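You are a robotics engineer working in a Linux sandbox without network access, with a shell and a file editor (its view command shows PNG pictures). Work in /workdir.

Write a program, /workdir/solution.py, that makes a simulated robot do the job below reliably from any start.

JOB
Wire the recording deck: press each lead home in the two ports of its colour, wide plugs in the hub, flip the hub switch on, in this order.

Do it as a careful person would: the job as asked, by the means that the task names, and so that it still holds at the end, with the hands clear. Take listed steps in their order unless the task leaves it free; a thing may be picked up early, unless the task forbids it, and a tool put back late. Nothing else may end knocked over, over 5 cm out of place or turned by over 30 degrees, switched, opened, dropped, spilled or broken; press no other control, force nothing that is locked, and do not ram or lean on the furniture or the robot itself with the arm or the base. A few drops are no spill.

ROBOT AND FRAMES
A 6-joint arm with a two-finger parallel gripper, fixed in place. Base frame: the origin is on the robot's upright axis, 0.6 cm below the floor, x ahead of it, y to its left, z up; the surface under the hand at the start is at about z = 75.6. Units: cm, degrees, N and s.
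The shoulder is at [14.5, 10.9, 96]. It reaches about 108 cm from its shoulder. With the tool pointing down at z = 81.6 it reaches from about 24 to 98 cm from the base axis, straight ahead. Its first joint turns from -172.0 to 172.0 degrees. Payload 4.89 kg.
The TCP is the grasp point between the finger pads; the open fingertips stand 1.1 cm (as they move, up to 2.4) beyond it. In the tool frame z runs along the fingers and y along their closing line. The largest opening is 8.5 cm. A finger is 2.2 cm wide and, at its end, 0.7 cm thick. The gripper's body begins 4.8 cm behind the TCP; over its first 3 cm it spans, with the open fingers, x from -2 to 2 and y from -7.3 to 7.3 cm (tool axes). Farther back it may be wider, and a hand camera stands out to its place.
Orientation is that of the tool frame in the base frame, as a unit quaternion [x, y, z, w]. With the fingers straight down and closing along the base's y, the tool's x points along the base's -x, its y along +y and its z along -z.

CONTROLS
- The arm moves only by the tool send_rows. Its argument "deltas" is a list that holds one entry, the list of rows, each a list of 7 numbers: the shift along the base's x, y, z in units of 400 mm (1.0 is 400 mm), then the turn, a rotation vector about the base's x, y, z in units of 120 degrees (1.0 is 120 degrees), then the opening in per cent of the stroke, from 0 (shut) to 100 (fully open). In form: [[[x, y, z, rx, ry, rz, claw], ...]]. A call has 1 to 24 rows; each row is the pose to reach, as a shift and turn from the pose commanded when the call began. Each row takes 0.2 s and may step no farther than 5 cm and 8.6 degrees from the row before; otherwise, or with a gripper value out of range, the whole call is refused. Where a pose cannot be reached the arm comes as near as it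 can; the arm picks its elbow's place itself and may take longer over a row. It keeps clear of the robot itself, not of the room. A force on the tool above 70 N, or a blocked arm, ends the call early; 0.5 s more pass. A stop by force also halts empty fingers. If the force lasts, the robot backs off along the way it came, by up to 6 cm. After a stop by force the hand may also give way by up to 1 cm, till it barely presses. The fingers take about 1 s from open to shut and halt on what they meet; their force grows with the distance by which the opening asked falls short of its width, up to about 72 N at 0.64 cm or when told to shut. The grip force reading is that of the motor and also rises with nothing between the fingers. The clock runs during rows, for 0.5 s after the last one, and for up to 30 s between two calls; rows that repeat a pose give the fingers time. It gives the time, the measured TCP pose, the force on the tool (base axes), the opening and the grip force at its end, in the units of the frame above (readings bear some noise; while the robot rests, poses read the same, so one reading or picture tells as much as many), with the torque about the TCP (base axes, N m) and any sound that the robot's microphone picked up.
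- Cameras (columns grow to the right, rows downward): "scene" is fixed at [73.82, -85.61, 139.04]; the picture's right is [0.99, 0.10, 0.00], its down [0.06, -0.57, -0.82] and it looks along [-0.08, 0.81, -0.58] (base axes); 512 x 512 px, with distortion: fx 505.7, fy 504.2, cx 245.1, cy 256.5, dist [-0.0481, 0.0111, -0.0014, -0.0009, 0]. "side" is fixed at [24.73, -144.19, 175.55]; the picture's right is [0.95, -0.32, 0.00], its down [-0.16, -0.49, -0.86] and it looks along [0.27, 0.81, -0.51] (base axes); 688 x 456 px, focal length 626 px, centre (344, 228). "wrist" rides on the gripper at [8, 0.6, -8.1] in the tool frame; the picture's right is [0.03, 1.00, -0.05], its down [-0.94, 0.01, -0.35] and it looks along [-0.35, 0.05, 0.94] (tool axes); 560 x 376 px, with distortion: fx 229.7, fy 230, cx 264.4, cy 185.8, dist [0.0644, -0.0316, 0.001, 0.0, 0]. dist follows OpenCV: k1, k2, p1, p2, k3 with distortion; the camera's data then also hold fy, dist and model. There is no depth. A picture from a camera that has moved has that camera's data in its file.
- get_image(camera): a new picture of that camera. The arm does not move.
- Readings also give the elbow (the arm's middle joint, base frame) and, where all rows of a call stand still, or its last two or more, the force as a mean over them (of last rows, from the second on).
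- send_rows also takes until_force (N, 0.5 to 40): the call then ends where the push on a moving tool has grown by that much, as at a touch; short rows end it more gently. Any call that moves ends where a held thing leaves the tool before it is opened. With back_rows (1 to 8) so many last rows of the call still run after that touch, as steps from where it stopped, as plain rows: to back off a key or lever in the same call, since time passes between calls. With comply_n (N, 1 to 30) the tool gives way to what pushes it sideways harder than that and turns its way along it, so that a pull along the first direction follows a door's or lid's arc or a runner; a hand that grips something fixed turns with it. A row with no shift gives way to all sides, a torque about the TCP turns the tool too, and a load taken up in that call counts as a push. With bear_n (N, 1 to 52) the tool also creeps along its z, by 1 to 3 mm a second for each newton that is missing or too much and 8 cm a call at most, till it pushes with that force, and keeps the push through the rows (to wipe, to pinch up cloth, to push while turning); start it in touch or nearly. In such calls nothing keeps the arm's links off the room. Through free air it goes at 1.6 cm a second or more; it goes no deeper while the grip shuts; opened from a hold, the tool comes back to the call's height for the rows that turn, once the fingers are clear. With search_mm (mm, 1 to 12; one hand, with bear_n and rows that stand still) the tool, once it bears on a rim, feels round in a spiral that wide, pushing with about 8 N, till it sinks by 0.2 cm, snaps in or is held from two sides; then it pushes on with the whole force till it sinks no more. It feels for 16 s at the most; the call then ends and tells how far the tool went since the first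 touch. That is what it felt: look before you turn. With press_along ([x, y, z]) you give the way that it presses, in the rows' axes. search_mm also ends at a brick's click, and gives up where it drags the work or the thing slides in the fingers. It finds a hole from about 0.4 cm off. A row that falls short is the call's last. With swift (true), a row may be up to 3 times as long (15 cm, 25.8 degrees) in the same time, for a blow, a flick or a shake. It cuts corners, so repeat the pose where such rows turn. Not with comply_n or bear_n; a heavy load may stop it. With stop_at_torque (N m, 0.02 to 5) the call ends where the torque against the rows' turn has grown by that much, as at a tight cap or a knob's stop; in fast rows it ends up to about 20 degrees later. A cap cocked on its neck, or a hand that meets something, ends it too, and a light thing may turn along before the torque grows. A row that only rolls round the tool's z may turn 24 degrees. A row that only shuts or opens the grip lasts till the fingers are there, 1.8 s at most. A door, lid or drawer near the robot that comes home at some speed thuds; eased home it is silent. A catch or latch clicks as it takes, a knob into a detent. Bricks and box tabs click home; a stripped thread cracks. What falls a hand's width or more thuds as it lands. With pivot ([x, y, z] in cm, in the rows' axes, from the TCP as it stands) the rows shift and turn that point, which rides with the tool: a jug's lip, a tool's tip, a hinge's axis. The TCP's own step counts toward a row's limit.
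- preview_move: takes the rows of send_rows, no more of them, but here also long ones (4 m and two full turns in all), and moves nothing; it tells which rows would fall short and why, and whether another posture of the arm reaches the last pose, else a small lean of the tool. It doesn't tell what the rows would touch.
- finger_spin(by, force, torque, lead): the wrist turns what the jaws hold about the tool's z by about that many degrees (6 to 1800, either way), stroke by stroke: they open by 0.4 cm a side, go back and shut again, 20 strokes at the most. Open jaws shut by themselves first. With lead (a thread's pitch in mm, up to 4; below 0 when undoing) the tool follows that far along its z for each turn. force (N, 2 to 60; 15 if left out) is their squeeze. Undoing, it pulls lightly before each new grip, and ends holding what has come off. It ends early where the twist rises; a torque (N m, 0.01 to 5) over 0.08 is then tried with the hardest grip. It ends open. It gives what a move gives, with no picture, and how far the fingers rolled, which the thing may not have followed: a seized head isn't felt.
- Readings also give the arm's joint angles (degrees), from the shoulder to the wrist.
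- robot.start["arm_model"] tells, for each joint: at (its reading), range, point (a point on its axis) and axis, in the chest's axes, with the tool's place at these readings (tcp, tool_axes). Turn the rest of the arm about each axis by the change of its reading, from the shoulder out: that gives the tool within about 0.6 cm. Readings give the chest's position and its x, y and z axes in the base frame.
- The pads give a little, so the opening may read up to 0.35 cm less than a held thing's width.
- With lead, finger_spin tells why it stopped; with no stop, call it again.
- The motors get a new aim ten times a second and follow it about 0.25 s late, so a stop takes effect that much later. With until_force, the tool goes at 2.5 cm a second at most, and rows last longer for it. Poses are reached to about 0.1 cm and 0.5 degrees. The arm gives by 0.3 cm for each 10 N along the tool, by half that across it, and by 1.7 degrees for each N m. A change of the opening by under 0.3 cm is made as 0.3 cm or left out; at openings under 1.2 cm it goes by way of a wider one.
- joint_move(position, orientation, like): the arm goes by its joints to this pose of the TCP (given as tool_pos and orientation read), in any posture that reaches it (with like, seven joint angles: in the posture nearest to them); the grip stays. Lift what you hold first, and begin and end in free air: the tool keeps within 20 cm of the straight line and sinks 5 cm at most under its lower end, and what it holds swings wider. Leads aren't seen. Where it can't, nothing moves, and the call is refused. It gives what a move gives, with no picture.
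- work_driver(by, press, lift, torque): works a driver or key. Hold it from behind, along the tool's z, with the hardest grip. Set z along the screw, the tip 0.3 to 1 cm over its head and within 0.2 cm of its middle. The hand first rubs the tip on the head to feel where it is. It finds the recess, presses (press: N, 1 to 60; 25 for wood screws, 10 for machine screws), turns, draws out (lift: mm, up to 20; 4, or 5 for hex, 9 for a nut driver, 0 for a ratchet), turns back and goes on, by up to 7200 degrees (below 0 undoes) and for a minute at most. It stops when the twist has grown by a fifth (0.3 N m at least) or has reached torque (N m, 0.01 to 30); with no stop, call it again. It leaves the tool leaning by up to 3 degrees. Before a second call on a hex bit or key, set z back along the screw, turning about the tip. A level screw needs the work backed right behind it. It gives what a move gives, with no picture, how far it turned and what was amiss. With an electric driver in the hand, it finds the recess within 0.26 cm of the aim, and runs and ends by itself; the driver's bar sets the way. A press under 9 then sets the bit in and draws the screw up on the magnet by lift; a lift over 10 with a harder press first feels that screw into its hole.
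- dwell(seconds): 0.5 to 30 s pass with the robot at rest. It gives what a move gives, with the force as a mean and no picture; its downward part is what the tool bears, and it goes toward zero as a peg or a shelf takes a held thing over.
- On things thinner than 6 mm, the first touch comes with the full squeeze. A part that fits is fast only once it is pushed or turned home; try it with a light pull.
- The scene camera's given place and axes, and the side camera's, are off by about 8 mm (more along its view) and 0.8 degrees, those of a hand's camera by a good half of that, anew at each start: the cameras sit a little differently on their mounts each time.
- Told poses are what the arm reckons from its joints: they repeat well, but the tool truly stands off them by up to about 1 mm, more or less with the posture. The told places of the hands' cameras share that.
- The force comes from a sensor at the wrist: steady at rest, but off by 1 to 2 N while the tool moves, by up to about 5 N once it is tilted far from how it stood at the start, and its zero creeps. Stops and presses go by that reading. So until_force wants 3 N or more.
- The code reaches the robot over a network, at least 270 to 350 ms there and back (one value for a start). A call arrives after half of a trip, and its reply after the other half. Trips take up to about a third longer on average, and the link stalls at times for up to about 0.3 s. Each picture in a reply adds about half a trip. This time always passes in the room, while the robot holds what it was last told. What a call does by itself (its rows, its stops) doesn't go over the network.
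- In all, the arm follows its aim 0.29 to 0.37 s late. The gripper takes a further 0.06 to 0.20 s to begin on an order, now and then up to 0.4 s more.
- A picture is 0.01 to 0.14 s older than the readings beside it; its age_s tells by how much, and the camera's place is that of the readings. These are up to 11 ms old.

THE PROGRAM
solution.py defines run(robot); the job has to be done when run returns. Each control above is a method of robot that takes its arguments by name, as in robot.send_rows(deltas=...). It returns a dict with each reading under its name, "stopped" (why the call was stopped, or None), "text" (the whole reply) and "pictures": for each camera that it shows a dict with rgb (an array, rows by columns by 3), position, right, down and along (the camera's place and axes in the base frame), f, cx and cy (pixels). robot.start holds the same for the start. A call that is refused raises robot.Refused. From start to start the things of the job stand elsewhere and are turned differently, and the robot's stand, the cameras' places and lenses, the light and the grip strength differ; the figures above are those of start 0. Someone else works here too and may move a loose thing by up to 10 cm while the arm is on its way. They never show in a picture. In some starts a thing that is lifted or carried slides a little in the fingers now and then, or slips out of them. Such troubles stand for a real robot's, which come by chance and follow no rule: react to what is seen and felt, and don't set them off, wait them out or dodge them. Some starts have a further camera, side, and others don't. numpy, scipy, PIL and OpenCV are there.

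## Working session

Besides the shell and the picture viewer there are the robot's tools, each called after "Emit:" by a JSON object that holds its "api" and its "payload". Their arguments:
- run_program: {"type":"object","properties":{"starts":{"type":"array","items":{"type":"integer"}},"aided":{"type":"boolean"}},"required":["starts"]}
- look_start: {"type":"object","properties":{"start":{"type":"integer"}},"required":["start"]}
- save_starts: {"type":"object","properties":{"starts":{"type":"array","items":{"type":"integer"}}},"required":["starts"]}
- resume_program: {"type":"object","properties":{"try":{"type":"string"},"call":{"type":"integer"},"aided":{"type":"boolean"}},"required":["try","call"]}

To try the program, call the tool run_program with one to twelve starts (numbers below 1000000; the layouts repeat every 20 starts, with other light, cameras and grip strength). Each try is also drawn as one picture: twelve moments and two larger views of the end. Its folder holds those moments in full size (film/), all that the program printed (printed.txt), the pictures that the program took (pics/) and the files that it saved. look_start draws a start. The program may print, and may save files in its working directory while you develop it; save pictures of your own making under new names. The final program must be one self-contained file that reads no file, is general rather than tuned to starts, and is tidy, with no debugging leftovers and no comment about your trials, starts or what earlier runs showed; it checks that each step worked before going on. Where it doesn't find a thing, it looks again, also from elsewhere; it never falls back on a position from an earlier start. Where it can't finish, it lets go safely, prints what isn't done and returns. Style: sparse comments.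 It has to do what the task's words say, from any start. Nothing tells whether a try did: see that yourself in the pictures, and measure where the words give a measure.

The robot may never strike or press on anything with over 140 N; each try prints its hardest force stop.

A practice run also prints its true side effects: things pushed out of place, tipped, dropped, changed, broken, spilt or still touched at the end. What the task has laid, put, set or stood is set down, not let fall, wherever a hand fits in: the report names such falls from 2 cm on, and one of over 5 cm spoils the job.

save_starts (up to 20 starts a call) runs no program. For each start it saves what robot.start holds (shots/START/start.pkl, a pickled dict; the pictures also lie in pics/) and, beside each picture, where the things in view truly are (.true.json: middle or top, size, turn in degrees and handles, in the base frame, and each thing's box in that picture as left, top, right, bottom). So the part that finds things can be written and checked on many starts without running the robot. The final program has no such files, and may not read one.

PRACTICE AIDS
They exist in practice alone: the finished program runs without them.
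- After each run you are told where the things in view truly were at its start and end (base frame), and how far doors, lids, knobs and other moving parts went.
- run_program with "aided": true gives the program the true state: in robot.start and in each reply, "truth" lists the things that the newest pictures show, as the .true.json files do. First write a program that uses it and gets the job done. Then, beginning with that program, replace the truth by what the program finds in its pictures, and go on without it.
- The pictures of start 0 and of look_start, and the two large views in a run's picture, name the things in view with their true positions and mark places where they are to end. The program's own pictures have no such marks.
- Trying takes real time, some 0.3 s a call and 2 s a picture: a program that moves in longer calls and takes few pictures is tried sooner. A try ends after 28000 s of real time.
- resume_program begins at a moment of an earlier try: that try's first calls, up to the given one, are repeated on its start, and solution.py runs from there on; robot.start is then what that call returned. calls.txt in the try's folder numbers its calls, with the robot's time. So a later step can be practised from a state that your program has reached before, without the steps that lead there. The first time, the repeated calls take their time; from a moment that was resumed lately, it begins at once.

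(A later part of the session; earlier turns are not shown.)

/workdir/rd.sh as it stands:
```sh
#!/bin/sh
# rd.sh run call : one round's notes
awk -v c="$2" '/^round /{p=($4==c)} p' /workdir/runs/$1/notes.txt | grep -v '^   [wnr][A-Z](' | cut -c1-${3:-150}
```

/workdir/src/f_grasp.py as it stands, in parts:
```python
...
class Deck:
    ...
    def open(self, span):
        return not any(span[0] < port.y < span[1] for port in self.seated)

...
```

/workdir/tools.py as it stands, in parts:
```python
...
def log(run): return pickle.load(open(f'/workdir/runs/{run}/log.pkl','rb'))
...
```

View /workdir/tmp/a.png

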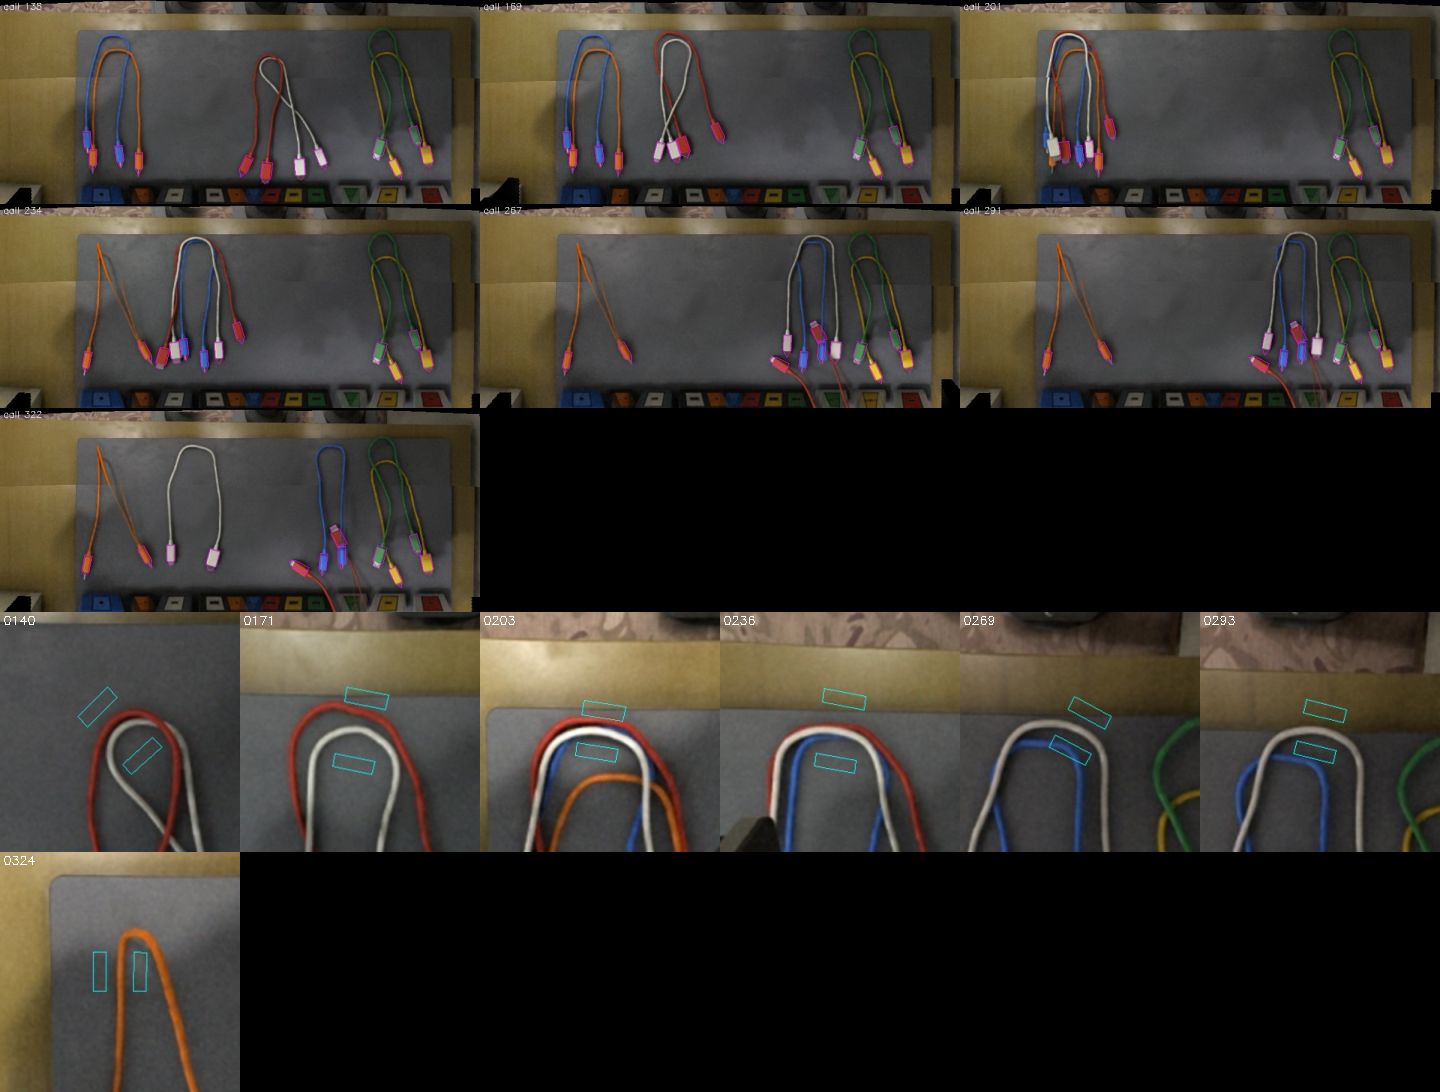

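View /workdir/tmp/b.png

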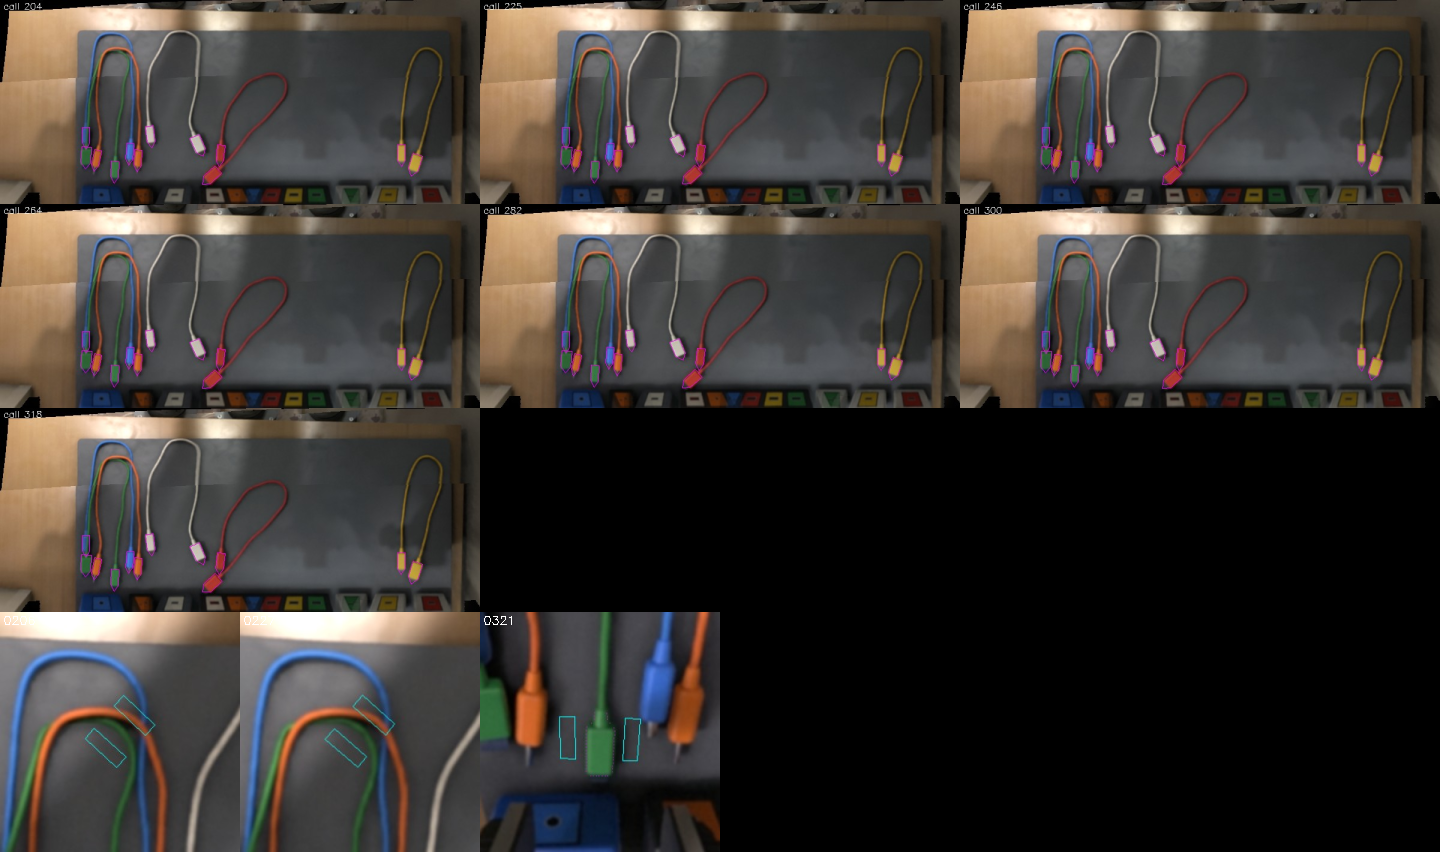

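```bash
cd /workdir && ./rd.sh 045_start32 745; ./rd.sh 045_start32 813;  ./rd.sh 045_start38 825; ./rd.sh 045_start38 872; ./rd.sh 045_start38 891;  ./rd.sh 045_start38 920; ./rd.sh 045_start39 395; ./rd.sh 045_start39 452; ./rd.sh 045_start39 480
```

```text
round 23 call 745 t 1593 seated 9 latched 9 slid 1.2 0.7
   seat red 27.5 [-0.2  -0.05  0.01] 0.7 [0.99 0.98 0.5 ]
  plan 1.5 B[-29,-21]2 O[-20,-4]1
   round [ -7.9  -19.13   0.55] -34 score 0.92 grasp 0.4 cost 0.4
  -> round orange to -20.5
   close [ 0.04 -0.   -0.  ] 0 0.86
   grasp cost 0.39 firm True body True gap 1.84 [-0.8   0.2   0.22] skew 0 lean 8 z 0.55 
   landed [-0.02  0.   -0.08] 
   shut 1.2 29.9 
   carried [0.8  0.05 0.07] 1.2 
   held [ 0.01  0.01 -0.  ] pitch 0.2 score 0.49 kept 0.44 
      -1.35 [-1.33  0.02 -0.03] [ 0.82 -0.38  0.58] 1.2 
      -1.05 [-1.04  0.02  0.04] [-0.27 -0.97  0.93] 1.2 
      -0.75 [-0.82  0.    0.06] [-1.54 -0.62  0.12] 1.2 
      -0.45 [-0.47 -0.02  0.05] [-1.84 -0.85  1.33] 1.2 
      -0.15 [-0.26 -0.03  0.04] [-5.6  -0.95  0.55] 1.2 
      jab -0.55 [ 0.74 -0.03  0.04] [ 3.53 -0.26 -0.3 ] 
      0.60 [ 0.74 -0.03  0.04] [ 3.52 -0.24 -0.44] 1.2 
      0.90 [0.8  0.01 0.02] [-5.   -0.13  1.18] 1.2 
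      jab -1.66 [ 1.72 -0.01 -0.01] [-6.66  0.08  1.  ] 
      1.84 [ 1.72 -0.01 -0.01] [-6.73  0.29  0.93] 1.2 
      jab 0.29 [2.65 0.02 0.  ] [-4.79  1.42  0.8 ] 
      2.74 [2.65 0.02 0.  ] [-4.91  1.52  0.66] 1.2 
      jab 0.19 [ 3.74 -0.02  0.01] [ 1.35 -0.03 -0.2 ] 
   pulled [-0.19 -0.01 -0.01] [-4.5  -0.44  1.6 ] ['stopped in row 3: the force on the tool changed by as much a']
  shift [ 2.2  -0.2   1.94] [ 2.32 -0.04  2.02] 15 9
round 25 call 813 t 1722 seated 10 latched 9 slid 0.9 -1.3
   seat orange -20.5 [-0.28 -0.    0.02] 0.85 [0.99 0.99 0.99]
   seat yellow 21.0 [-0.15 -0.09  0.03] 0.64 [0.99 0.99 0.5 ]
   seat green 14.5 [-0.07  0.   -0.05] 0.55 [0.38 0.99 0.98]
  -> again orange -20.5 -0.28
   landed [ 0.05 -0.01  0.  ] 
   shut 1.2 29.8 
   pulled [-1.83 -0.08 -0.04] [ 0.93 -0.13  0.29] 
      -1.35 [-1.38 -0.02 -0.07] [ 0.59 -0.06  0.1 ] 1.2 
      -1.05 [-1.09 -0.05 -0.02] [-0.16  0.56  0.54] 1.2 
      -0.75 [-0.81 -0.02  0.  ] [-0.94 -0.38  0.63] 1.2 
      -0.45 [-0.49 -0.03  0.01] [-2.12  0.16  0.03] 1.2 
      -0.15 [-0.27 -0.02  0.01] [-3.73  0.89 -0.09] 1.2 
      0.15 [ 0.07 -0.02 -0.01] [-4.03  0.76  0.28] 1.2 ['heard: snap']
  shift [0. 0. 0.] [ 0.  0. -0.] 15 11
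round 26 call 825 t 1878 seated 4 latched 4 slid 0.1 1.5
   seat green 14.5 [-0.22  0.01 -0.03] 0.67 [0.99 0.98 0.98]
  plan 1.8 B[-29,-21]1 O[-29,-21]1 R[-7,4]2 W[-20,-11]2
   wide [-6.48 -6.04  0.45] 12 score 0.87 grasp 0.0 cost 3.1
   narrow [-7.67  3.14  0.45] -9 score 0.89 grasp 0.3 cost 1.8
  -> narrow red to 27.5
   close [-0.    0.03 -0.  ] -1 0.87
   grasp cost 0.32 firm True body True gap 2.34 [-0.45 -0.    0.22] skew -0 lean 8 z 0.45 
   landed [ 0.05 -0.02  0.01] 
   shut 1.29 50.9 
   carried [-0.24 -2.23  1.41] 1.29 
   held [-0.08  0.   -0.  ] pitch -0.3 score 0.59 kept 0.60 
      -0.65 [-0.7   0.04  0.05] [-2.64 -1.59  2.62] 1.29 
      -0.35 [-0.56  0.03  0.07] [-7.9  -1.38  4.07] 1.29 
      jab -0.82 [0.34 0.03 0.05] [-2.68 -1.87  2.8 ] 
      0.33 [0.34 0.03 0.05] [-2.85 -2.04  2.73] 1.29 
      0.63 [0.36 0.03 0.08] [-10.41  -2.53   2.63] 1.29 
      jab -2.28 [ 1.08 -0.02  0.04] [-7.29 -1.79  2.7 ] 
      1.22 [ 1.08 -0.02  0.04] [-7.22 -1.8   2.72] 1.29 
      jab -0.36 [1.96 0.01 0.04] [-5.99 -2.14  1.8 ] 
      2.09 [1.96 0.01 0.04] [-6.05 -2.18  1.75] 1.29 
      jab -0.54 [ 2.94  0.01 -0.03] [-3.8  -0.37  1.3 ] 
      2.96 [ 2.94  0.01 -0.03] [-3.62 -0.33  1.25] 1.29 
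   pulled [-0.16  0.03  0.02] [-6.33 -1.49  2.1 ] ['stopped in row 3: the force on the tool changed by as much a']
  shift [ 1.6   0.2  -1.46] [ 1.57  0.12 -1.4 ] 28 25
round 27 call 872 t 1974 seated 5 latched 4 slid 0.3 4.5
  -> draw back 8.5 [0.3  2.38 4.47]
   drawn [-3.94  0.11  0.12] [14.21  2.95  1.2 ] 
  shift [ 0.6  -0.2   1.13] [ 0.48 -0.12  1.27] 35 31
round 28 call 891 t 2012 seated 5 latched 4 slid -0.8 0.8
   seat yellow 21.0 [-0.2  -0.05  0.01] 0.67 [0.99 0.99 0.99]
   seat red 27.5 [-0.23 -0.05 -0.1 ] 0.86 [0.99 0.99 0.93]
  -> again red 27.5 -0.23
   landed [-0.01  0.02 -0.04] 
   shut 1.31 50.9 
   pulled [-0.17 -0.03 -0.  ] [-4.13 -1.27  2.1 ] ['stopped in row 3: the force on the tool changed by as much a']
   pulled [-1.61 -0.05 -0.01] [ 0.11 -0.32  0.93] 
   carried [ 0.75 -0.13  0.94] 1.31 
  shift [0. 0. 0.] [-0.  0. -0.] 31 26
round 29 call 920 t 2068 seated 5 latched 4 slid -0.8 0.8
Traceback (most recent call last):
  File "solution.py", line 1915, in run
    try: _run(robot)
         ~~~~^^^^^^^
  File "solution.py", line 1809, in run
    switched = job.wire_all() and job.switch_on()
               ~~~~~~~~~~~~^^
  File "solution.py", line 1726, in wire_all
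    if self.work():
       ~~~~~~~~~^^
  File "solution.py", line 1703, in work
    keep_state(self) #DEV
    ~~~~~~~~~~^^^^^^
  File "solution.py", line 1896, in keep_state
    if _D['save']: _pk.dump({'fix': (a.mount_fix.p, a.mount_fix.R), 'told': (a.told_mount.p, a.told_mount.R), 'ports': [(p.colour, p.y) for p in d.por
                   ~~~~~~~~^^^^^^^^^^^^^^^^^^^^^^^^^^^^^^^^^^^^^^^^^^^^^^^^^^^^^^^^^^^^^^^^^^^^^^^^^^^^^^^^^^^^^^^^^^^^^^^^^^^^^^^^^^^^^^^^^^^^^^^^^^^
_pickle.PicklingError: Can't pickle <class '<run_path>.Port'>: import of module '<run_path>' failed

round 11 call 395 t 858 seated 4 latched 4 slid 0.0 0.0
  plan 2.7 B[-28,-21]2 O[-29,-22]2 R[-8,-3]2 W[-22,-11]2
   wide [-13.15  -4.5    1.  ] 163 score 0.66 grasp 2.5 cost 3.3
   narrow [-10.24  -3.89   0.94] -160 score 0.64 grasp 0.0 cost 1.4
  -> narrow red to 27.4
   close [-0.13  0.    0.  ] -1 0.7
   grasp cost 0.03 firm True body True gap 2.34 [-0.45 -0.    0.22] skew -0 lean 8 z 0.96 
   landed [-0.02 -0.    0.08] 
   shut 1.29 85.5 
   carried [-1.26  0.54  0.02] 1.31 
   held [-0.13 -0.   -0.01] pitch 0.5 score 0.47 kept 0.45 
      -0.65 [-0.74  0.05 -0.02] [-3.72  0.92 -0.83] 1.29 
      -0.35 [-0.73  0.05  0.  ] [-11.79   0.6    0.25] 1.29 
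   pulled [-1.78  0.05 -0.06] [-1.15  1.22 -0.15] 
   held [0.05 0.   0.  ] pitch -0.2 score 0.44 kept 0.44 
   search [-0.52  0.06  0.36] [-8.92  1.04  1.1 ] 1.29 ['the tool went since the first touch: [0.17, 0.1, 0.33]', 'stopped in row 3: it sank and bears
      -0.42 [-0.51 -0.04  0.03] [-5.02 -0.81  2.29] 1.29 
      jab -0.78 [0.03 0.01 0.  ] [-11.55  -1.55   2.8 ] 
      0.37 [0.03 0.01 0.  ] [-11.45  -1.5    2.74] 1.29 
      jab -2.65 [0.34 0.03 0.03] [-19.66  -1.61   3.3 ] 
      0.85 [0.34 0.03 0.03] [-19.39  -1.45   3.18] 1.29 
      jab -1.51 [0.37 0.01 0.01] [-23.86  -1.48   3.8 ] 
      0.94 [0.38 0.01 0.01] [-24.16  -2.11   4.  ] 1.29 
      jab -2.73 [ 0.48 -0.01 -0.03] [-13.53  -0.89   0.9 ] 
      0.77 [ 0.48 -0.02 -0.03] [-14.34  -1.23   1.11] 1.29 
      jab -0.20 [ 1.25  0.04 -0.04] [-13.     0.09   1.  ] 
   pulled [-0.01  0.   -0.02] [-1.03  2.33 -1.3 ] ['stopped in row 3: the force on the tool changed by as much a']
  shift [ 0.8   0.   -0.65] [ 0.79  0.07 -0.68] 25 18
round 12 call 452 t 982 seated 5 latched 4 slid 0.1 1.5
   seat red 27.4 [-0.22  0.05  0.07] 0.74 [0.99 0.99 0.2 ]
  -> again red 27.4 -0.22
   landed [ 0.06  0.07 -0.01] 
   shut 1.36 85.5 
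   pulled [-0.01 -0.01 -0.02] [-0.1  0.2  0.4] ['stopped in row 3: the force on the tool changed by as much a']
   pulled [-0.   -0.01  0.  ] [-0.5  0.6 -0.5] ['stopped in row 3: the force on the tool changed by as much a']
  shift [0. 0. 0.] [0. 0. 0.] 25 20
round 13 call 480 t 1029 seated 5 latched 4 slid 0.1 1.5
Traceback (most recent call last):
  File "solution.py", line 1915, in run
    try: _run(robot)
         ~~~~^^^^^^^
  File "solution.py", line 1809, in run
    switched = job.wire_all() and job.switch_on()
               ~~~~~~~~~~~~^^
  File "solution.py", line 1726, in wire_all
    if self.work():
       ~~~~~~~~~^^
  File "solution.py", line 1703, in work
    keep_state(self) #DEV
    ~~~~~~~~~~^^^^^^
  File "solution.py", line 1896, in keep_state
    if _D['save']: _pk.dump({'fix': (a.mount_fix.p, a.mount_fix.R), 'told': (a.told_mount.p, a.told_mount.R), 'ports': [(p.colour, p.y) for p in d.por
                   ~~~~~~~~^^^^^^^^^^^^^^^^^^^^^^^^^^^^^^^^^^^^^^^^^^^^^^^^^^^^^^^^^^^^^^^^^^^^^^^^^^^^^^^^^^^^^^^^^^^^^^^^^^^^^^^^^^^^^^^^^^^^^^^^^^^
_pickle.PicklingError: Can't pickle <class '<run_path>.Port'>: import of module '<run_path>' failed
```

```bash
cd /workdir && cat tq.py; python tq.py 045_start32:753:778 045_start38:833:856 045_start38:891:904 045_start39:403:436 045_start39:452:466
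```

```text
from rp import *
def show(run,c0,c1,y=None):
    L=log(run); t=open(f'runs/{run}/notes.txt').read()
    m=re.search(r'frame \[(.*?)\] (\S+)',t); F=Pose([float(x) for x in m[1].split()],rot('z',float(m[2])))
    z=None; print('==',run,c0)
    for i in range(c0,c1):
        n,k,r=L[i]
        if 'tool_pos' not in r or n!='send_rows': continue
        P=F.inv()*Pose(r['tool_pos'],Rotation.from_quat(r['orientation']).as_matrix())
        f=np.array(r.get('mean force',r['force']))@F.R; q=np.array(r['wrist_torque'])@F.R*100
        if r['opening']>2 or r['gripper_force']<5: continue
        if P.p[0]<-6: z=(f,q); continue
        if z is None: z=(0*f,0*q)
        f=f-z[0]; q=q-z[1]; mouth=P((0,0,1.9))+(2.0,0,0)
        print(i,P.p,Rotation.from_matrix(P.R@TOOL_DOWN.T).as_euler('xyz',degrees=True).round(1),'F',f.round(1),'M',(q+np.cross(P.p-mouth,f)).round(0),r['opening'],r.get('heard',''))
if __name__=='__main__':
    for a in sys.argv[1:]:
        run,c0,c1=a.split(':'); show(run,int(c0),int(c1))
== 045_start32 753
756 [ -3.25 -20.39   4.44] [-0.1 -8.5  0.7] F [ 0.3 -0.1  0.4] M [7. 6. 2.] 1.2 
757 [ -2.65 -20.36   4.34] [-0.1 -8.5  0.7] F [ 0.  -0.4  0.5] M [9. 2. 2.] 1.2 
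758 [ -2.37 -20.37   4.41] [-0.1 -8.5  0.7] F [-1.1 -1.   0.9] M [11. -6.  2.] 1.2 
759 [ -2.14 -20.38   4.43] [-0.1 -8.4  0.7] F [-2.3 -0.7  0. ] M [-1. -3. -3.] 1.2 
760 [ -1.79 -20.4    4.42] [-0.1 -8.5  0.7] F [-2.6 -0.9  1.3] M [  5. -10.  -2.] 1.2 
761 [ -1.58 -20.41   4.41] [-0.1 -8.4  0.7] F [-6.4 -1.1  0.5] M [ 6. 13.  0.] 1.2 
762 [ -1.71 -20.43   4.41] [-0.1 -8.7  0.7] F [ 3.2 -0.8 -1. ] M [ 9. -4.  3.] 1.2 
763 [ -0.58 -20.43   4.41] [-0.  -8.6  0.7] F [ 2.7 -0.3 -0.4] M [ 5. -1.  2.] 1.2 
764 [ -0.58 -20.43   4.41] [-0.  -8.6  0.7] F [ 2.7 -0.3 -0.5] M [ 4. -3.  1.] 1.2 
765 [ -0.52 -20.39   4.39] [-0.1 -8.4  0.7] F [-5.8 -0.2  1.1] M [ 1. -6. -2.] 1.2 
766 [ -2.97 -20.48   4.41] [ 0.3 -8.5  1.8] F [ 0.  -0.3  0.2] M [8. 2. 3.] 1.2 
767 [  0.4  -20.44   4.36] [ 0.4 -8.3  1.9] F [-7.5 -0.1  0.9] M [  6. -17.   6.] 1.2 
768 [  0.4  -20.44   4.36] [ 0.4 -8.3  1.9] F [-7.5  0.2  0.9] M [  4. -17.   4.] 1.2 
769 [ -0.74 -20.51   4.36] [ 0.2 -9.1  2.5] F [ 6.6 -1.1 -0.6] M [ 1.  1. -5.] 1.2 
770 [  1.34 -20.44   4.37] [ 0.4 -8.5  2.8] F [-5.6  1.3  0.7] M [ 8. -7.  7.] 1.2 
771 [  1.34 -20.44   4.37] [ 0.4 -8.6  2.8] F [-5.7  1.4  0.6] M [10. -7.  7.] 1.2 
772 [ -0.83 -20.55   4.36] [ 0.  -8.8  3.6] F [ 6.2 -1.5 -1. ] M [  8. -12.  -9.] 1.2 
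773 [  2.43 -20.49   4.38] [ 0.2 -8.4  3.8] F [ 0.5 -0.1 -0.3] M [13. -2.  8.] 1.2 
774 [  2.43 -20.49   4.37] [ 0.1 -8.5  3.9] F [ 0.  -0.4  0.2] M [11. -0.  6.] 1.2 
775 [  2.24 -20.51   4.37] [ 0.2 -8.4  3.8] F [-5.3 -0.6  1.5] M [ 10. -14.   4.] 1.2 
776 [  2.35 -20.51   4.39] [ 0.2 -8.3  3.9] F [-7.5 -0.3  1.1] M [ 15. -14.   8.] 1.2 
777 [  2.36 -20.52   4.39] [ 0.2 -8.3  3.9] F [-7.5 -0.2  1.1] M [ 12. -14.   7.] 1.2 
== 045_start38 833
836 [-1.72 27.59  4.6 ] [ 0.2 -8.2 -1.4] F [ 0.4  1.1 -0. ] M [-20.   9.  -6.] 1.29 
837 [-1.24 27.56  4.64] [ 0.2 -8.2 -1.4] F [-2.4  0.7  1.2] M [-10.   7.  -4.] 1.29 
838 [-1.1  27.55  4.66] [ 0.2 -7.9 -1.4] F [-7.6  1.   2.7] M [-22.  -5.  -8.] 1.29 
839 [-1.35 27.56  4.66] [ 0.3 -8.3 -1.4] F [0.1 0.6 0.9] M [-15.   7.  -6.] 1.29 
840 [-0.2  27.56  4.64] [ 0.3 -8.3 -1.4] F [-2.4  0.4  1.4] M [-17.   4.  -6.] 1.29 
841 [-0.2  27.56  4.64] [ 0.3 -8.3 -1.4] F [-2.6  0.3  1.3] M [-15.  -0.  -6.] 1.29 
842 [-0.18 27.57  4.67] [ 0.3 -7.8 -1.4] F [-10.2  -0.    1.2] M [-17.   3.  -5.] 1.29 
843 [-2.78 27.64  4.63] [ 0.3 -8.5 -1.9] F [ 0.3  1.  -0.7] M [-19.   6.  -5.] 1.29 
844 [ 0.54 27.55  4.63] [ 0.2 -8.1 -2. ] F [-7.   0.6  1.3] M [-15.   1.  -3.] 1.29 
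845 [ 0.54 27.55  4.63] [ 0.2 -8.1 -2. ] F [-7.   0.6  1.3] M [-20.   2.  -4.] 1.29 
846 [-0.91 27.61  4.65] [ 0.3 -8.3 -2.9] F [ 0.4  1.  -0.2] M [-18.  11.  -5.] 1.29 
847 [ 1.43 27.57  4.63] [ 0.2 -7.9 -2.9] F [-5.8  0.2  0.4] M [-23.   8.  -8.] 1.29 
848 [ 1.43 27.57  4.63] [ 0.2 -7.9 -2.9] F [-5.8  0.2  0.3] M [-24.   6.  -8.] 1.29 
849 [-1.03 27.68  4.61] [ 0.2 -8.3 -3.9] F [ 0.3  1.  -0.7] M [-18.   6.  -6.] 1.29 
850 [ 2.41 27.59  4.56] [ 0.2 -8.1 -3.8] F [-3.5  2.  -0.1] M [-26.   0. -10.] 1.29 
851 [ 2.41 27.59  4.56] [ 0.2 -8.1 -3.8] F [-3.3  2.  -0.2] M [-28.   3. -10.] 1.29 
852 [ 2.41 27.59  4.56] [ 0.2 -8.1 -3.8] F [-3.4  1.9 -0.3] M [-24.   1.  -8.] 1.29 
853 [ 2.25 27.62  4.58] [ 0.  -8.  -3.8] F [-6.1  0.9  0.7] M [-24.   6.  -7.] 1.29 
854 [ 2.26 27.6   4.6 ] [ 0.5 -7.6 -3.9] F [-9.7  0.7  1.5] M [-25.  11.  -7.] 1.29 
855 [ 2.28 27.6   4.6 ] [ 0.8 -7.5 -4.1] F [-4.7 -0.7  0.3] M [-27.   5.  -6.] 1.29 
== 045_start38 891
895 [-1.57 27.51  4.44] [ 5.1 -8.2 -2.5] F [ 0.1 -1.   1. ] M [15.  9.  5.] 1.31 
896 [-1.57 27.51  4.44] [ 5.1 -8.2 -2.5] F [-0.  -1.   0.9] M [17.  8.  6.] 1.31 
897 [-1.74 27.48  4.44] [ 5.  -8.  -2.5] F [-4.2 -1.1  2.1] M [ 1. 11. -0.] 1.31 
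898 [-1.74 27.48  4.43] [ 5.1 -8.1 -2.6] F [-11.1  -2.7   2.6] M [ 0.  5. -1.] 1.31 
899 [-1.74 27.49  4.43] [ 5.1 -8.3 -2.6] F [-4.8 -1.9  1.6] M [ 1.  6. -0.] 1.31 
900 [-3.35 27.48  4.42] [ 5.2 -8.4 -2.6] F [ 0.1 -0.3  0.9] M [ 1. 12.  1.] 1.31 
901 [-5.04 27.53  4.44] [ 5.4 -8.9 -2.5] F [ 0.8 -1.2  1.3] M [15. 21.  6.] 1.31 
== 045_start39 403
408 [-3.64 27.43  3.89] [  0.1 -20.3   0.3] F [-0.2  0.4 -0. ] M [-3. -1. -1.] 1.29 
409 [-3.17 27.49  3.89] [  0.1 -20.2   0.3] F [-2.5  0.4 -0.8] M [-4. -6. -0.] 1.29 
410 [-3.16 27.49  3.91] [  0.1 -19.9   0.4] F [-10.5   0.1   0.2] M [-3. -8.  2.] 1.29 
411 [-3.13 27.53  3.88] [  0.1 -19.9   0.4] F [-1.1  0.9  0.5] M [-13.  -1.  -6.] 1.29 
412 [-4.94 27.54  3.85] [  0.2 -19.5   0.2] F [ 0.1  0.7 -0.2] M [-9.  2. -4.] 1.29 
415 [-3.65 27.45  3.97] [  0.1 -20.4  -0.1] F [-0.2  0.1  0.8] M [2. 2. 3.] 1.29 
416 [-2.97 27.5   4.27] [  0.2 -20.4  -0.8] F [-8.2  0.2  1.6] M [  2. -19.  -1.] 1.29 
417 [-2.96 27.46  4.3 ] [  0.3 -19.9   0.1] F [-4.3 -1.6  2.8] M [  0. -14.  -2.] 1.29 
418 [-2.97 27.45  4.28] [  0.4 -20.3   0.2] F [4.9 0.7 1.6] M [ -5. -12.  -3.] 1.29 
419 [-2.42 27.47  4.27] [ -0.1 -19.6   0.3] F [-10.8  -2.3   3.3] M [-14. -14.   0.] 1.29 
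420 [-2.42 27.47  4.27] [ -0.1 -19.7   0.3] F [-10.7  -2.3   3.2] M [-18. -16.  -1.] 1.29 
421 [-5.07 27.46  4.24] [  0.3 -19.9  -0.4] F [-0.6  0.2  0.1] M [-8. -8. -2.] 1.29 
422 [-2.1  27.51  4.3 ] [ -0.1 -19.3  -0.3] F [-18.9  -2.4   3.8] M [-13. -12.   1.] 1.29 
423 [-2.1  27.51  4.3 ] [ -0.1 -19.3  -0.2] F [-18.7  -2.2   3.7] M [-7. -7.  6.] 1.29 
424 [-3.88 27.57  4.25] [  0.3 -19.9  -0.4] F [-0.6  0.2 -0.1] M [ 1. -9. -0.] 1.29 
425 [-2.07 27.52  4.28] [ -0.1 -19.2  -0.3] F [-23.1  -2.3   4.3] M [-28. -30.  -3.] 1.29 
426 [-2.06 27.52  4.28] [ -0.1 -19.2  -0.3] F [-23.4  -2.9   4.5] M [-13. -24.  -2.] 1.29 
427 [-5.13 27.54  4.19] [  0.3 -19.9  -0.2] F [-0.1 -0.6 -0.1] M [12. -1.  7.] 1.29 
428 [-1.96 27.51  4.24] [  0.  -19.6  -0.4] F [-12.8  -1.7   1.4] M [-20. -26.   5.] 1.29 
429 [-1.97 27.5   4.24] [ -0.  -19.6  -0.3] F [-13.6  -2.    1.6] M [-16. -29.   5.] 1.29 
430 [-1.99 27.51  4.19] [  0.1 -20.7  -0.2] F [15.6  4.  -3.5] M [-22. -26.  -3.] 1.29 
431 [-1.19 27.56  4.23] [  0.3 -19.7  -0.6] F [-12.3  -0.7   1.5] M [ 22. -33. -11.] 1.29 
432 [-1.19 27.56  4.22] [  0.1 -19.8  -0.4] F [-3.9 -4.2  1. ] M [ 22. -23.   8.] 1.29 
433 [-1.2  27.56  4.21] [  0.1 -20.   -0.6] F [-0.3  1.5 -0.8] M [-21. -24.   4.] 1.29 
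434 [-1.18 27.56  4.25] [  0.3 -19.2  -0.7] F [-2.9 -3.   0. ] M [-13. -40.  10.] 1.29 
435 [-1.17 27.56  4.28] [  0.3 -18.6  -0.8] F [-2.3 -1.7 -0.7] M [-26. -48.   7.] 1.29 
== 045_start39 452
456 [-0.84 27.42  4.49] [ 5.  -7.9 -1.9] F [-1.3 -0.5  0.4] M [ -7. -16.  -5.] 1.36 
457 [-0.84 27.42  4.49] [ 5.  -7.9 -1.9] F [-1.2 -1.3  0.6] M [ -6. -16.  -4.] 1.36 
458 [-0.85 27.41  4.47] [ 5.  -8.3 -1.9] F [-0.1  0.2  0.4] M [ -9. -14.  -4.] 1.36 
459 [-0.84 27.41  4.49] [ 5.1 -7.8 -1.9] F [-0.8  0.5 -0.5] M [ -8. -18.  -3.] 1.36 
460 [-0.84 27.41  4.49] [ 5.1 -7.8 -1.9] F [-0.6  0.3 -0.3] M [ -5. -19.  -3.] 1.36 
461 [-0.84 27.4   4.49] [ 5.1 -7.8 -1.9] F [-0.5  0.6 -0.5] M [-10. -21.  -3.] 1.36 
462 [-0.84 27.4   4.49] [ 5.1 -7.8 -1.9] F [-0.7  0.8 -1.1] M [-11. -21.  -4.] 1.36 
463 [-0.84 27.4   4.49] [ 5.1 -7.8 -1.9] F [-0.5  0.7 -1.2] M [-11. -17.  -5.] 1.36 
```

```bash
cd /workdir && cat > wj.py <<'E'
from tools import *
import sys,glob,re
from scipy.spatial.transform import Rotation
np.set_printoptions(precision=1,suppress=True)
for d in sorted(glob.glob(f'runs/{sys.argv[1]}*')):
    run=d.split('/')[-1]; L=log(run); t=open(d+'/notes.txt').read()
    m=re.search(r'frame \[(.*?)\] (\S+)',t); R=Rotation.from_euler('z',float(m[2]),degrees=True).as_matrix(); o=np.array([float(x) for x in m[1].split()])
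    out=[]; z=np.zeros(3)
    F=lambda r:np.array(r.get('mean force',r['force']))@R
    for i,(n,k,r) in enumerate(L):
        if n!='send_rows': continue
        P=(np.array(r['tool_pos'])-o)@R
        if P[0]<-6 and r['gripper_force']>5: z=F(r)
        rows=np.array(k['deltas'][0])
        if len(rows)==3 and len(k)==1 and r['gripper_force']>5 and (rows[0,:3]-rows[1,:3])@R[:,0]>0.002:
            f0=F(L[i-2][2])-z; f1=F(L[i-1][2])-z
            out.append(f"y{P[1]:.0f}({f0[0]:.0f},{f0[1]:.1f},{f0[2]:.1f})r{f1[0]:.0f}{'+' if 'snap' in str(r.get('heard')) else '-'}")
    print(run,' '.join(out))
E
python wj.py 045
```

```text
045_start32 y-26(-0,-0.6,-0.1)r-0- y-26(0,0.0,0.2)r0- y8(-0,0.1,-0.1)r0- y15(-5,-0.8,0.6)r3+ y9(-5,0.2,0.7)r3+ y5(-5,-0.8,0.5)r3+ y21(-5,-0.7,1.1)r3+ y28(-5,-0.4,-0.1)r4+ y2(-5,-0.6,1.2)r3+ y-8(-5,0.1,-0.5)r3+ y-5(-5,-1.2,3.9)r3+ y-20(-6,-1.1,0.5)r3- y-20(-6,-0.2,1.1)r0- y-20(-8,0.2,0.9)r7- y-20(-6,1.4,0.6)r6-
045_start33 y-27(0,0.4,0.1)r1- y-23(-0,0.1,0.8)r0- y-17(1,-0.2,0.1)r0- y12(0,-0.6,0.0)r-0- y14(-5,-0.4,0.4)r-0+ y8(-8,0.6,1.3)r3+ y21(-6,0.1,-0.0)r0- y21(-7,-1.5,1.5)r-0+ y5(-8,-0.1,1.0)r3+ y28(-5,0.4,0.7)r1+ y2(-8,0.7,1.2)r4+ y-7(1,-0.3,0.3)r0- y-14(-9,-0.5,3.1)r1+ y-8(-8,0.1,2.0)r1+ y-5(-5,0.4,0.8)r5+ y-20(-5,0.3,2.6)r4- y-20(-6,1.3,1.8)r0- y-20(-10,2.6,2.2)r0- y-20(-8,0.7,2.0)r0+ y-27(-8,-1.8,1.5)r2+ y-2(-9,0.3,1.4)r3+
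045_start34 y27(0,-0.1,-0.5)r1- y-25(0,0.4,-0.3)r-0- y-26(-0,0.1,0.0)r-0- y-14(-0,0.3,0.0)r-0- y14(-5,0.1,0.2)r1+ y-26(1,0.0,-0.1)r1- y8(-8,-0.2,1.1)r5+ y5(-8,-0.9,2.2)r2+ y21(-6,-1.0,0.6)r4+ y28(-5,0.2,-2.2)r2+ y2(-7,-0.4,0.7)r1+ y-15(-8,0.8,1.7)r3+ y-9(-7,0.3,1.3)r2+ y-5(-9,0.1,1.0)r6+ y-21(-5,-2.3,2.2)r3+ y-27(-7,-1.4,0.2)r2+ y-2(-7,-1.0,-0.7)r2+
045_start35 y-25(0,0.3,0.2)r0- y-24(0,0.1,-0.2)r0- y-25(-0,0.1,-0.3)r0- y-11(-0,0.1,-0.1)r-0- y-11(-0,-0.4,-0.2)r0- y0(-0,0.4,0.3)r0- y-25(0,0.2,-0.1)r0- y-25(0,0.1,-0.1)r1- y-27(-0,-0.1,0.4)r-0- y11(0,-0.0,0.0)r0- y23(-0,-0.3,-0.2)r-0- y-27(0,-0.3,0.1)r0- y14(-6,-0.2,1.3)r0+ y8(-9,0.1,2.1)r6+ y-9(-5,-0.1,0.9)r1+ y-15(-7,0.1,1.1)r0+ y-21(-8,1.7,1.4)r3+ y-5(-8,1.7,1.1)r4+ y21(-11,-0.7,2.3)r0+ y5(-6,0.7,0.4)r1+ y28(-8,0.8,1.5)r4+ y2(-9,2.1,2.2)r2+ y-27(-9,0.8,3.6)r6+ y-2(-11,-3.2,-1.7)r4+ y-14(-6,-0.3,0.6)r0+
045_start36 y-26(1,-0.2,-0.7)r0- y-27(-0,-0.4,0.0)r-0- y-15(-0,0.3,0.3)r-0- y11(-0,-0.3,-0.6)r-0- y14(-4,-0.7,0.5)r0+ y8(-8,-0.6,3.1)r2+ y5(-6,0.2,1.5)r2+ y21(-6,0.0,1.2)r1+ y28(-6,-0.6,0.6)r2+ y2(-7,0.3,0.6)r5+ y-8(-8,1.6,0.9)r1+ y-14(-8,0.4,2.6)r5+ y-5(-4,0.8,-0.5)r3+ y-20(-7,-0.0,1.3)r3+ y-27(-6,-0.7,0.9)r0- y-27(-11,-0.2,1.8)r9- y-27(-9,-1.4,1.5)r9+ y-2(-6,0.0,0.3)r5+
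045_start37 y-27(-1,0.6,-0.1)r-1- y-26(0,0.1,-0.3)r0- y-24(-0,0.0,-0.9)r-1- y11(0,0.8,-0.3)r0- y11(0,-0.1,1.1)r0- y14(-5,0.7,-0.2)r1+ y8(-8,-1.2,3.6)r6+ y5(-8,-1.5,2.0)r1+ y21(-8,-2.2,3.0)r1+ y-3(-0,-0.2,-0.0)r-1- y28(-7,-0.4,1.3)r1+ y-11(0,0.2,0.0)r1- y-11(1,-0.5,-0.2)r-0- y-9(-5,0.1,-0.1)r0+ y-15(-6,-0.1,-0.3)r2+ y-5(-8,-1.4,1.5)r4+ y-20(-6,-0.1,3.3)r5- y-20(-9,1.3,0.9)r-1- y-20(-15,1.2,2.2)r-0+ y-27(-8,-0.1,2.6)r1+ y-2(-10,0.5,1.5)r4+
045_start38 y-26(0,-0.0,-0.4)r-0- y-26(0,-0.2,0.1)r0- y-16(1,-0.2,-0.7)r0- y11(0,-0.3,0.2)r1- y-3(0,0.6,0.2)r-1- y21(-1,-0.5,-0.7)r-1- y-2(0,0.5,0.9)r1- y21(-1,0.6,-0.4)r-0- y-2(-0,-0.3,0.0)r-1- y17(-1,-0.4,-1.1)r-0- y8(-10,-0.7,0.6)r4+ y14(-8,-0.2,-0.4)r0+ y5(-8,-0.1,2.0)r1+ y21(-4,0.2,0.8)r-0- y21(-10,2.0,1.8)r-1+ y28(-8,1.0,2.7)r0- y28(-10,-0.0,1.2)r0- y28(-7,0.6,1.3)r0- y28(-6,0.2,0.3)r0-
045_start39 y-26(0,0.2,0.7)r1- y-27(0,-0.1,-0.6)r-0- y-15(-1,-0.2,0.1)r1- y12(-1,-1.3,0.3)r-1- y14(-6,0.6,0.7)r0+ y8(-8,-0.7,3.0)r3+ y5(-10,-1.0,2.5)r8+ y21(-6,-0.7,-0.5)r0+ y27(-4,-1.6,2.8)r5- y28(-11,-2.3,3.2)r-1- y28(-19,-2.2,3.7)r-1- y28(-23,-2.9,4.5)r-0- y28(-14,-2.0,1.6)r16-
```

```bash
cd /workdir && python - <<'E'
import glob,re
for d in sorted(glob.glob('runs/0[2-4]*')):
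    try: t=open(d+'/notes.txt').read()
    except: continue
    for r in re.split(r'\nround ',t)[1:]:
        g=re.search(r'grasp cost (\S+) firm True.* z (\S+)',r); m=re.search(r'-> (\w+) (\w+)(.*)',r)
        if g and float(g[2])>0.6:
            print(d,r.split()[2],m[1],m[2],g[1],g[2],'snap' in r,r.count(' jab '),'search' in r,'FAILED' in r, re.findall(r'shut \S+',r))
E
```

```text
runs/031_start1 317 round orange 0.08 1.23 False 0 False True ['shut 1.32']
runs/031_start14 823 round blue 0.49 0.91 False 0 False True ['shut 1.6']
runs/031_start14 850 round blue 0.84 0.77 False 0 False True ['shut 1.6']
runs/031_start17 550 narrow yellow 1.62 0.72 False 1 False True ['shut 1.32', 'shut 0.98', 'shut 0.80', 'shut 0.00']
runs/031_start17 660 narrow yellow 0.13 0.77 False 1 False True ['shut 1.28', 'shut 0.98', 'shut 0.80', 'shut 0.00']
runs/031_start17 765 narrow yellow 2.75 0.77 False 1 False True ['shut 1.32', 'shut 0.98', 'shut 0.80', 'shut 0.00']
runs/031_start17 876 narrow yellow 1.43 0.81 False 1 False True ['shut 1.32', 'shut 0.98', 'shut 0.80', 'shut 0.00']
runs/031_start17 987 narrow yellow 2.25 0.72 False 1 False True ['shut 1.28', 'shut 0.98', 'shut 0.80', 'shut 0.00']
runs/031_start17 1281 narrow yellow 0.36 0.80 False 1 False True ['shut 1.28', 'shut 0.98', 'shut 0.80', 'shut 0.00']
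runs/031_start17 1365 narrow yellow 0.63 0.83 False 1 False True ['shut 1.32', 'shut 0.98', 'shut 0.80', 'shut 0.00']
runs/031_start17 1503 narrow yellow 1.77 0.71 False 1 False True ['shut 1.32', 'shut 0.98', 'shut 0.80', 'shut 0.00']
runs/038_start30 306 narrow yellow 0.00 0.69 False 0 False True ['shut 1.55']
runs/045_start32 382 narrow yellow 0.00 0.68 False 0 False True ['shut 0.92']
runs/045_start32 682 round orange 0.08 0.80 True 1 False False ['shut 1.2']
runs/045_start35 946 wide red 2.40 0.78 True 1 False False ['shut 1.75']
runs/045_start35 1011 round blue 0.81 0.82 True 1 False False ['shut 1.23']
runs/045_start39 395 narrow red 0.03 0.96 False 5 True False ['shut 1.29']
```

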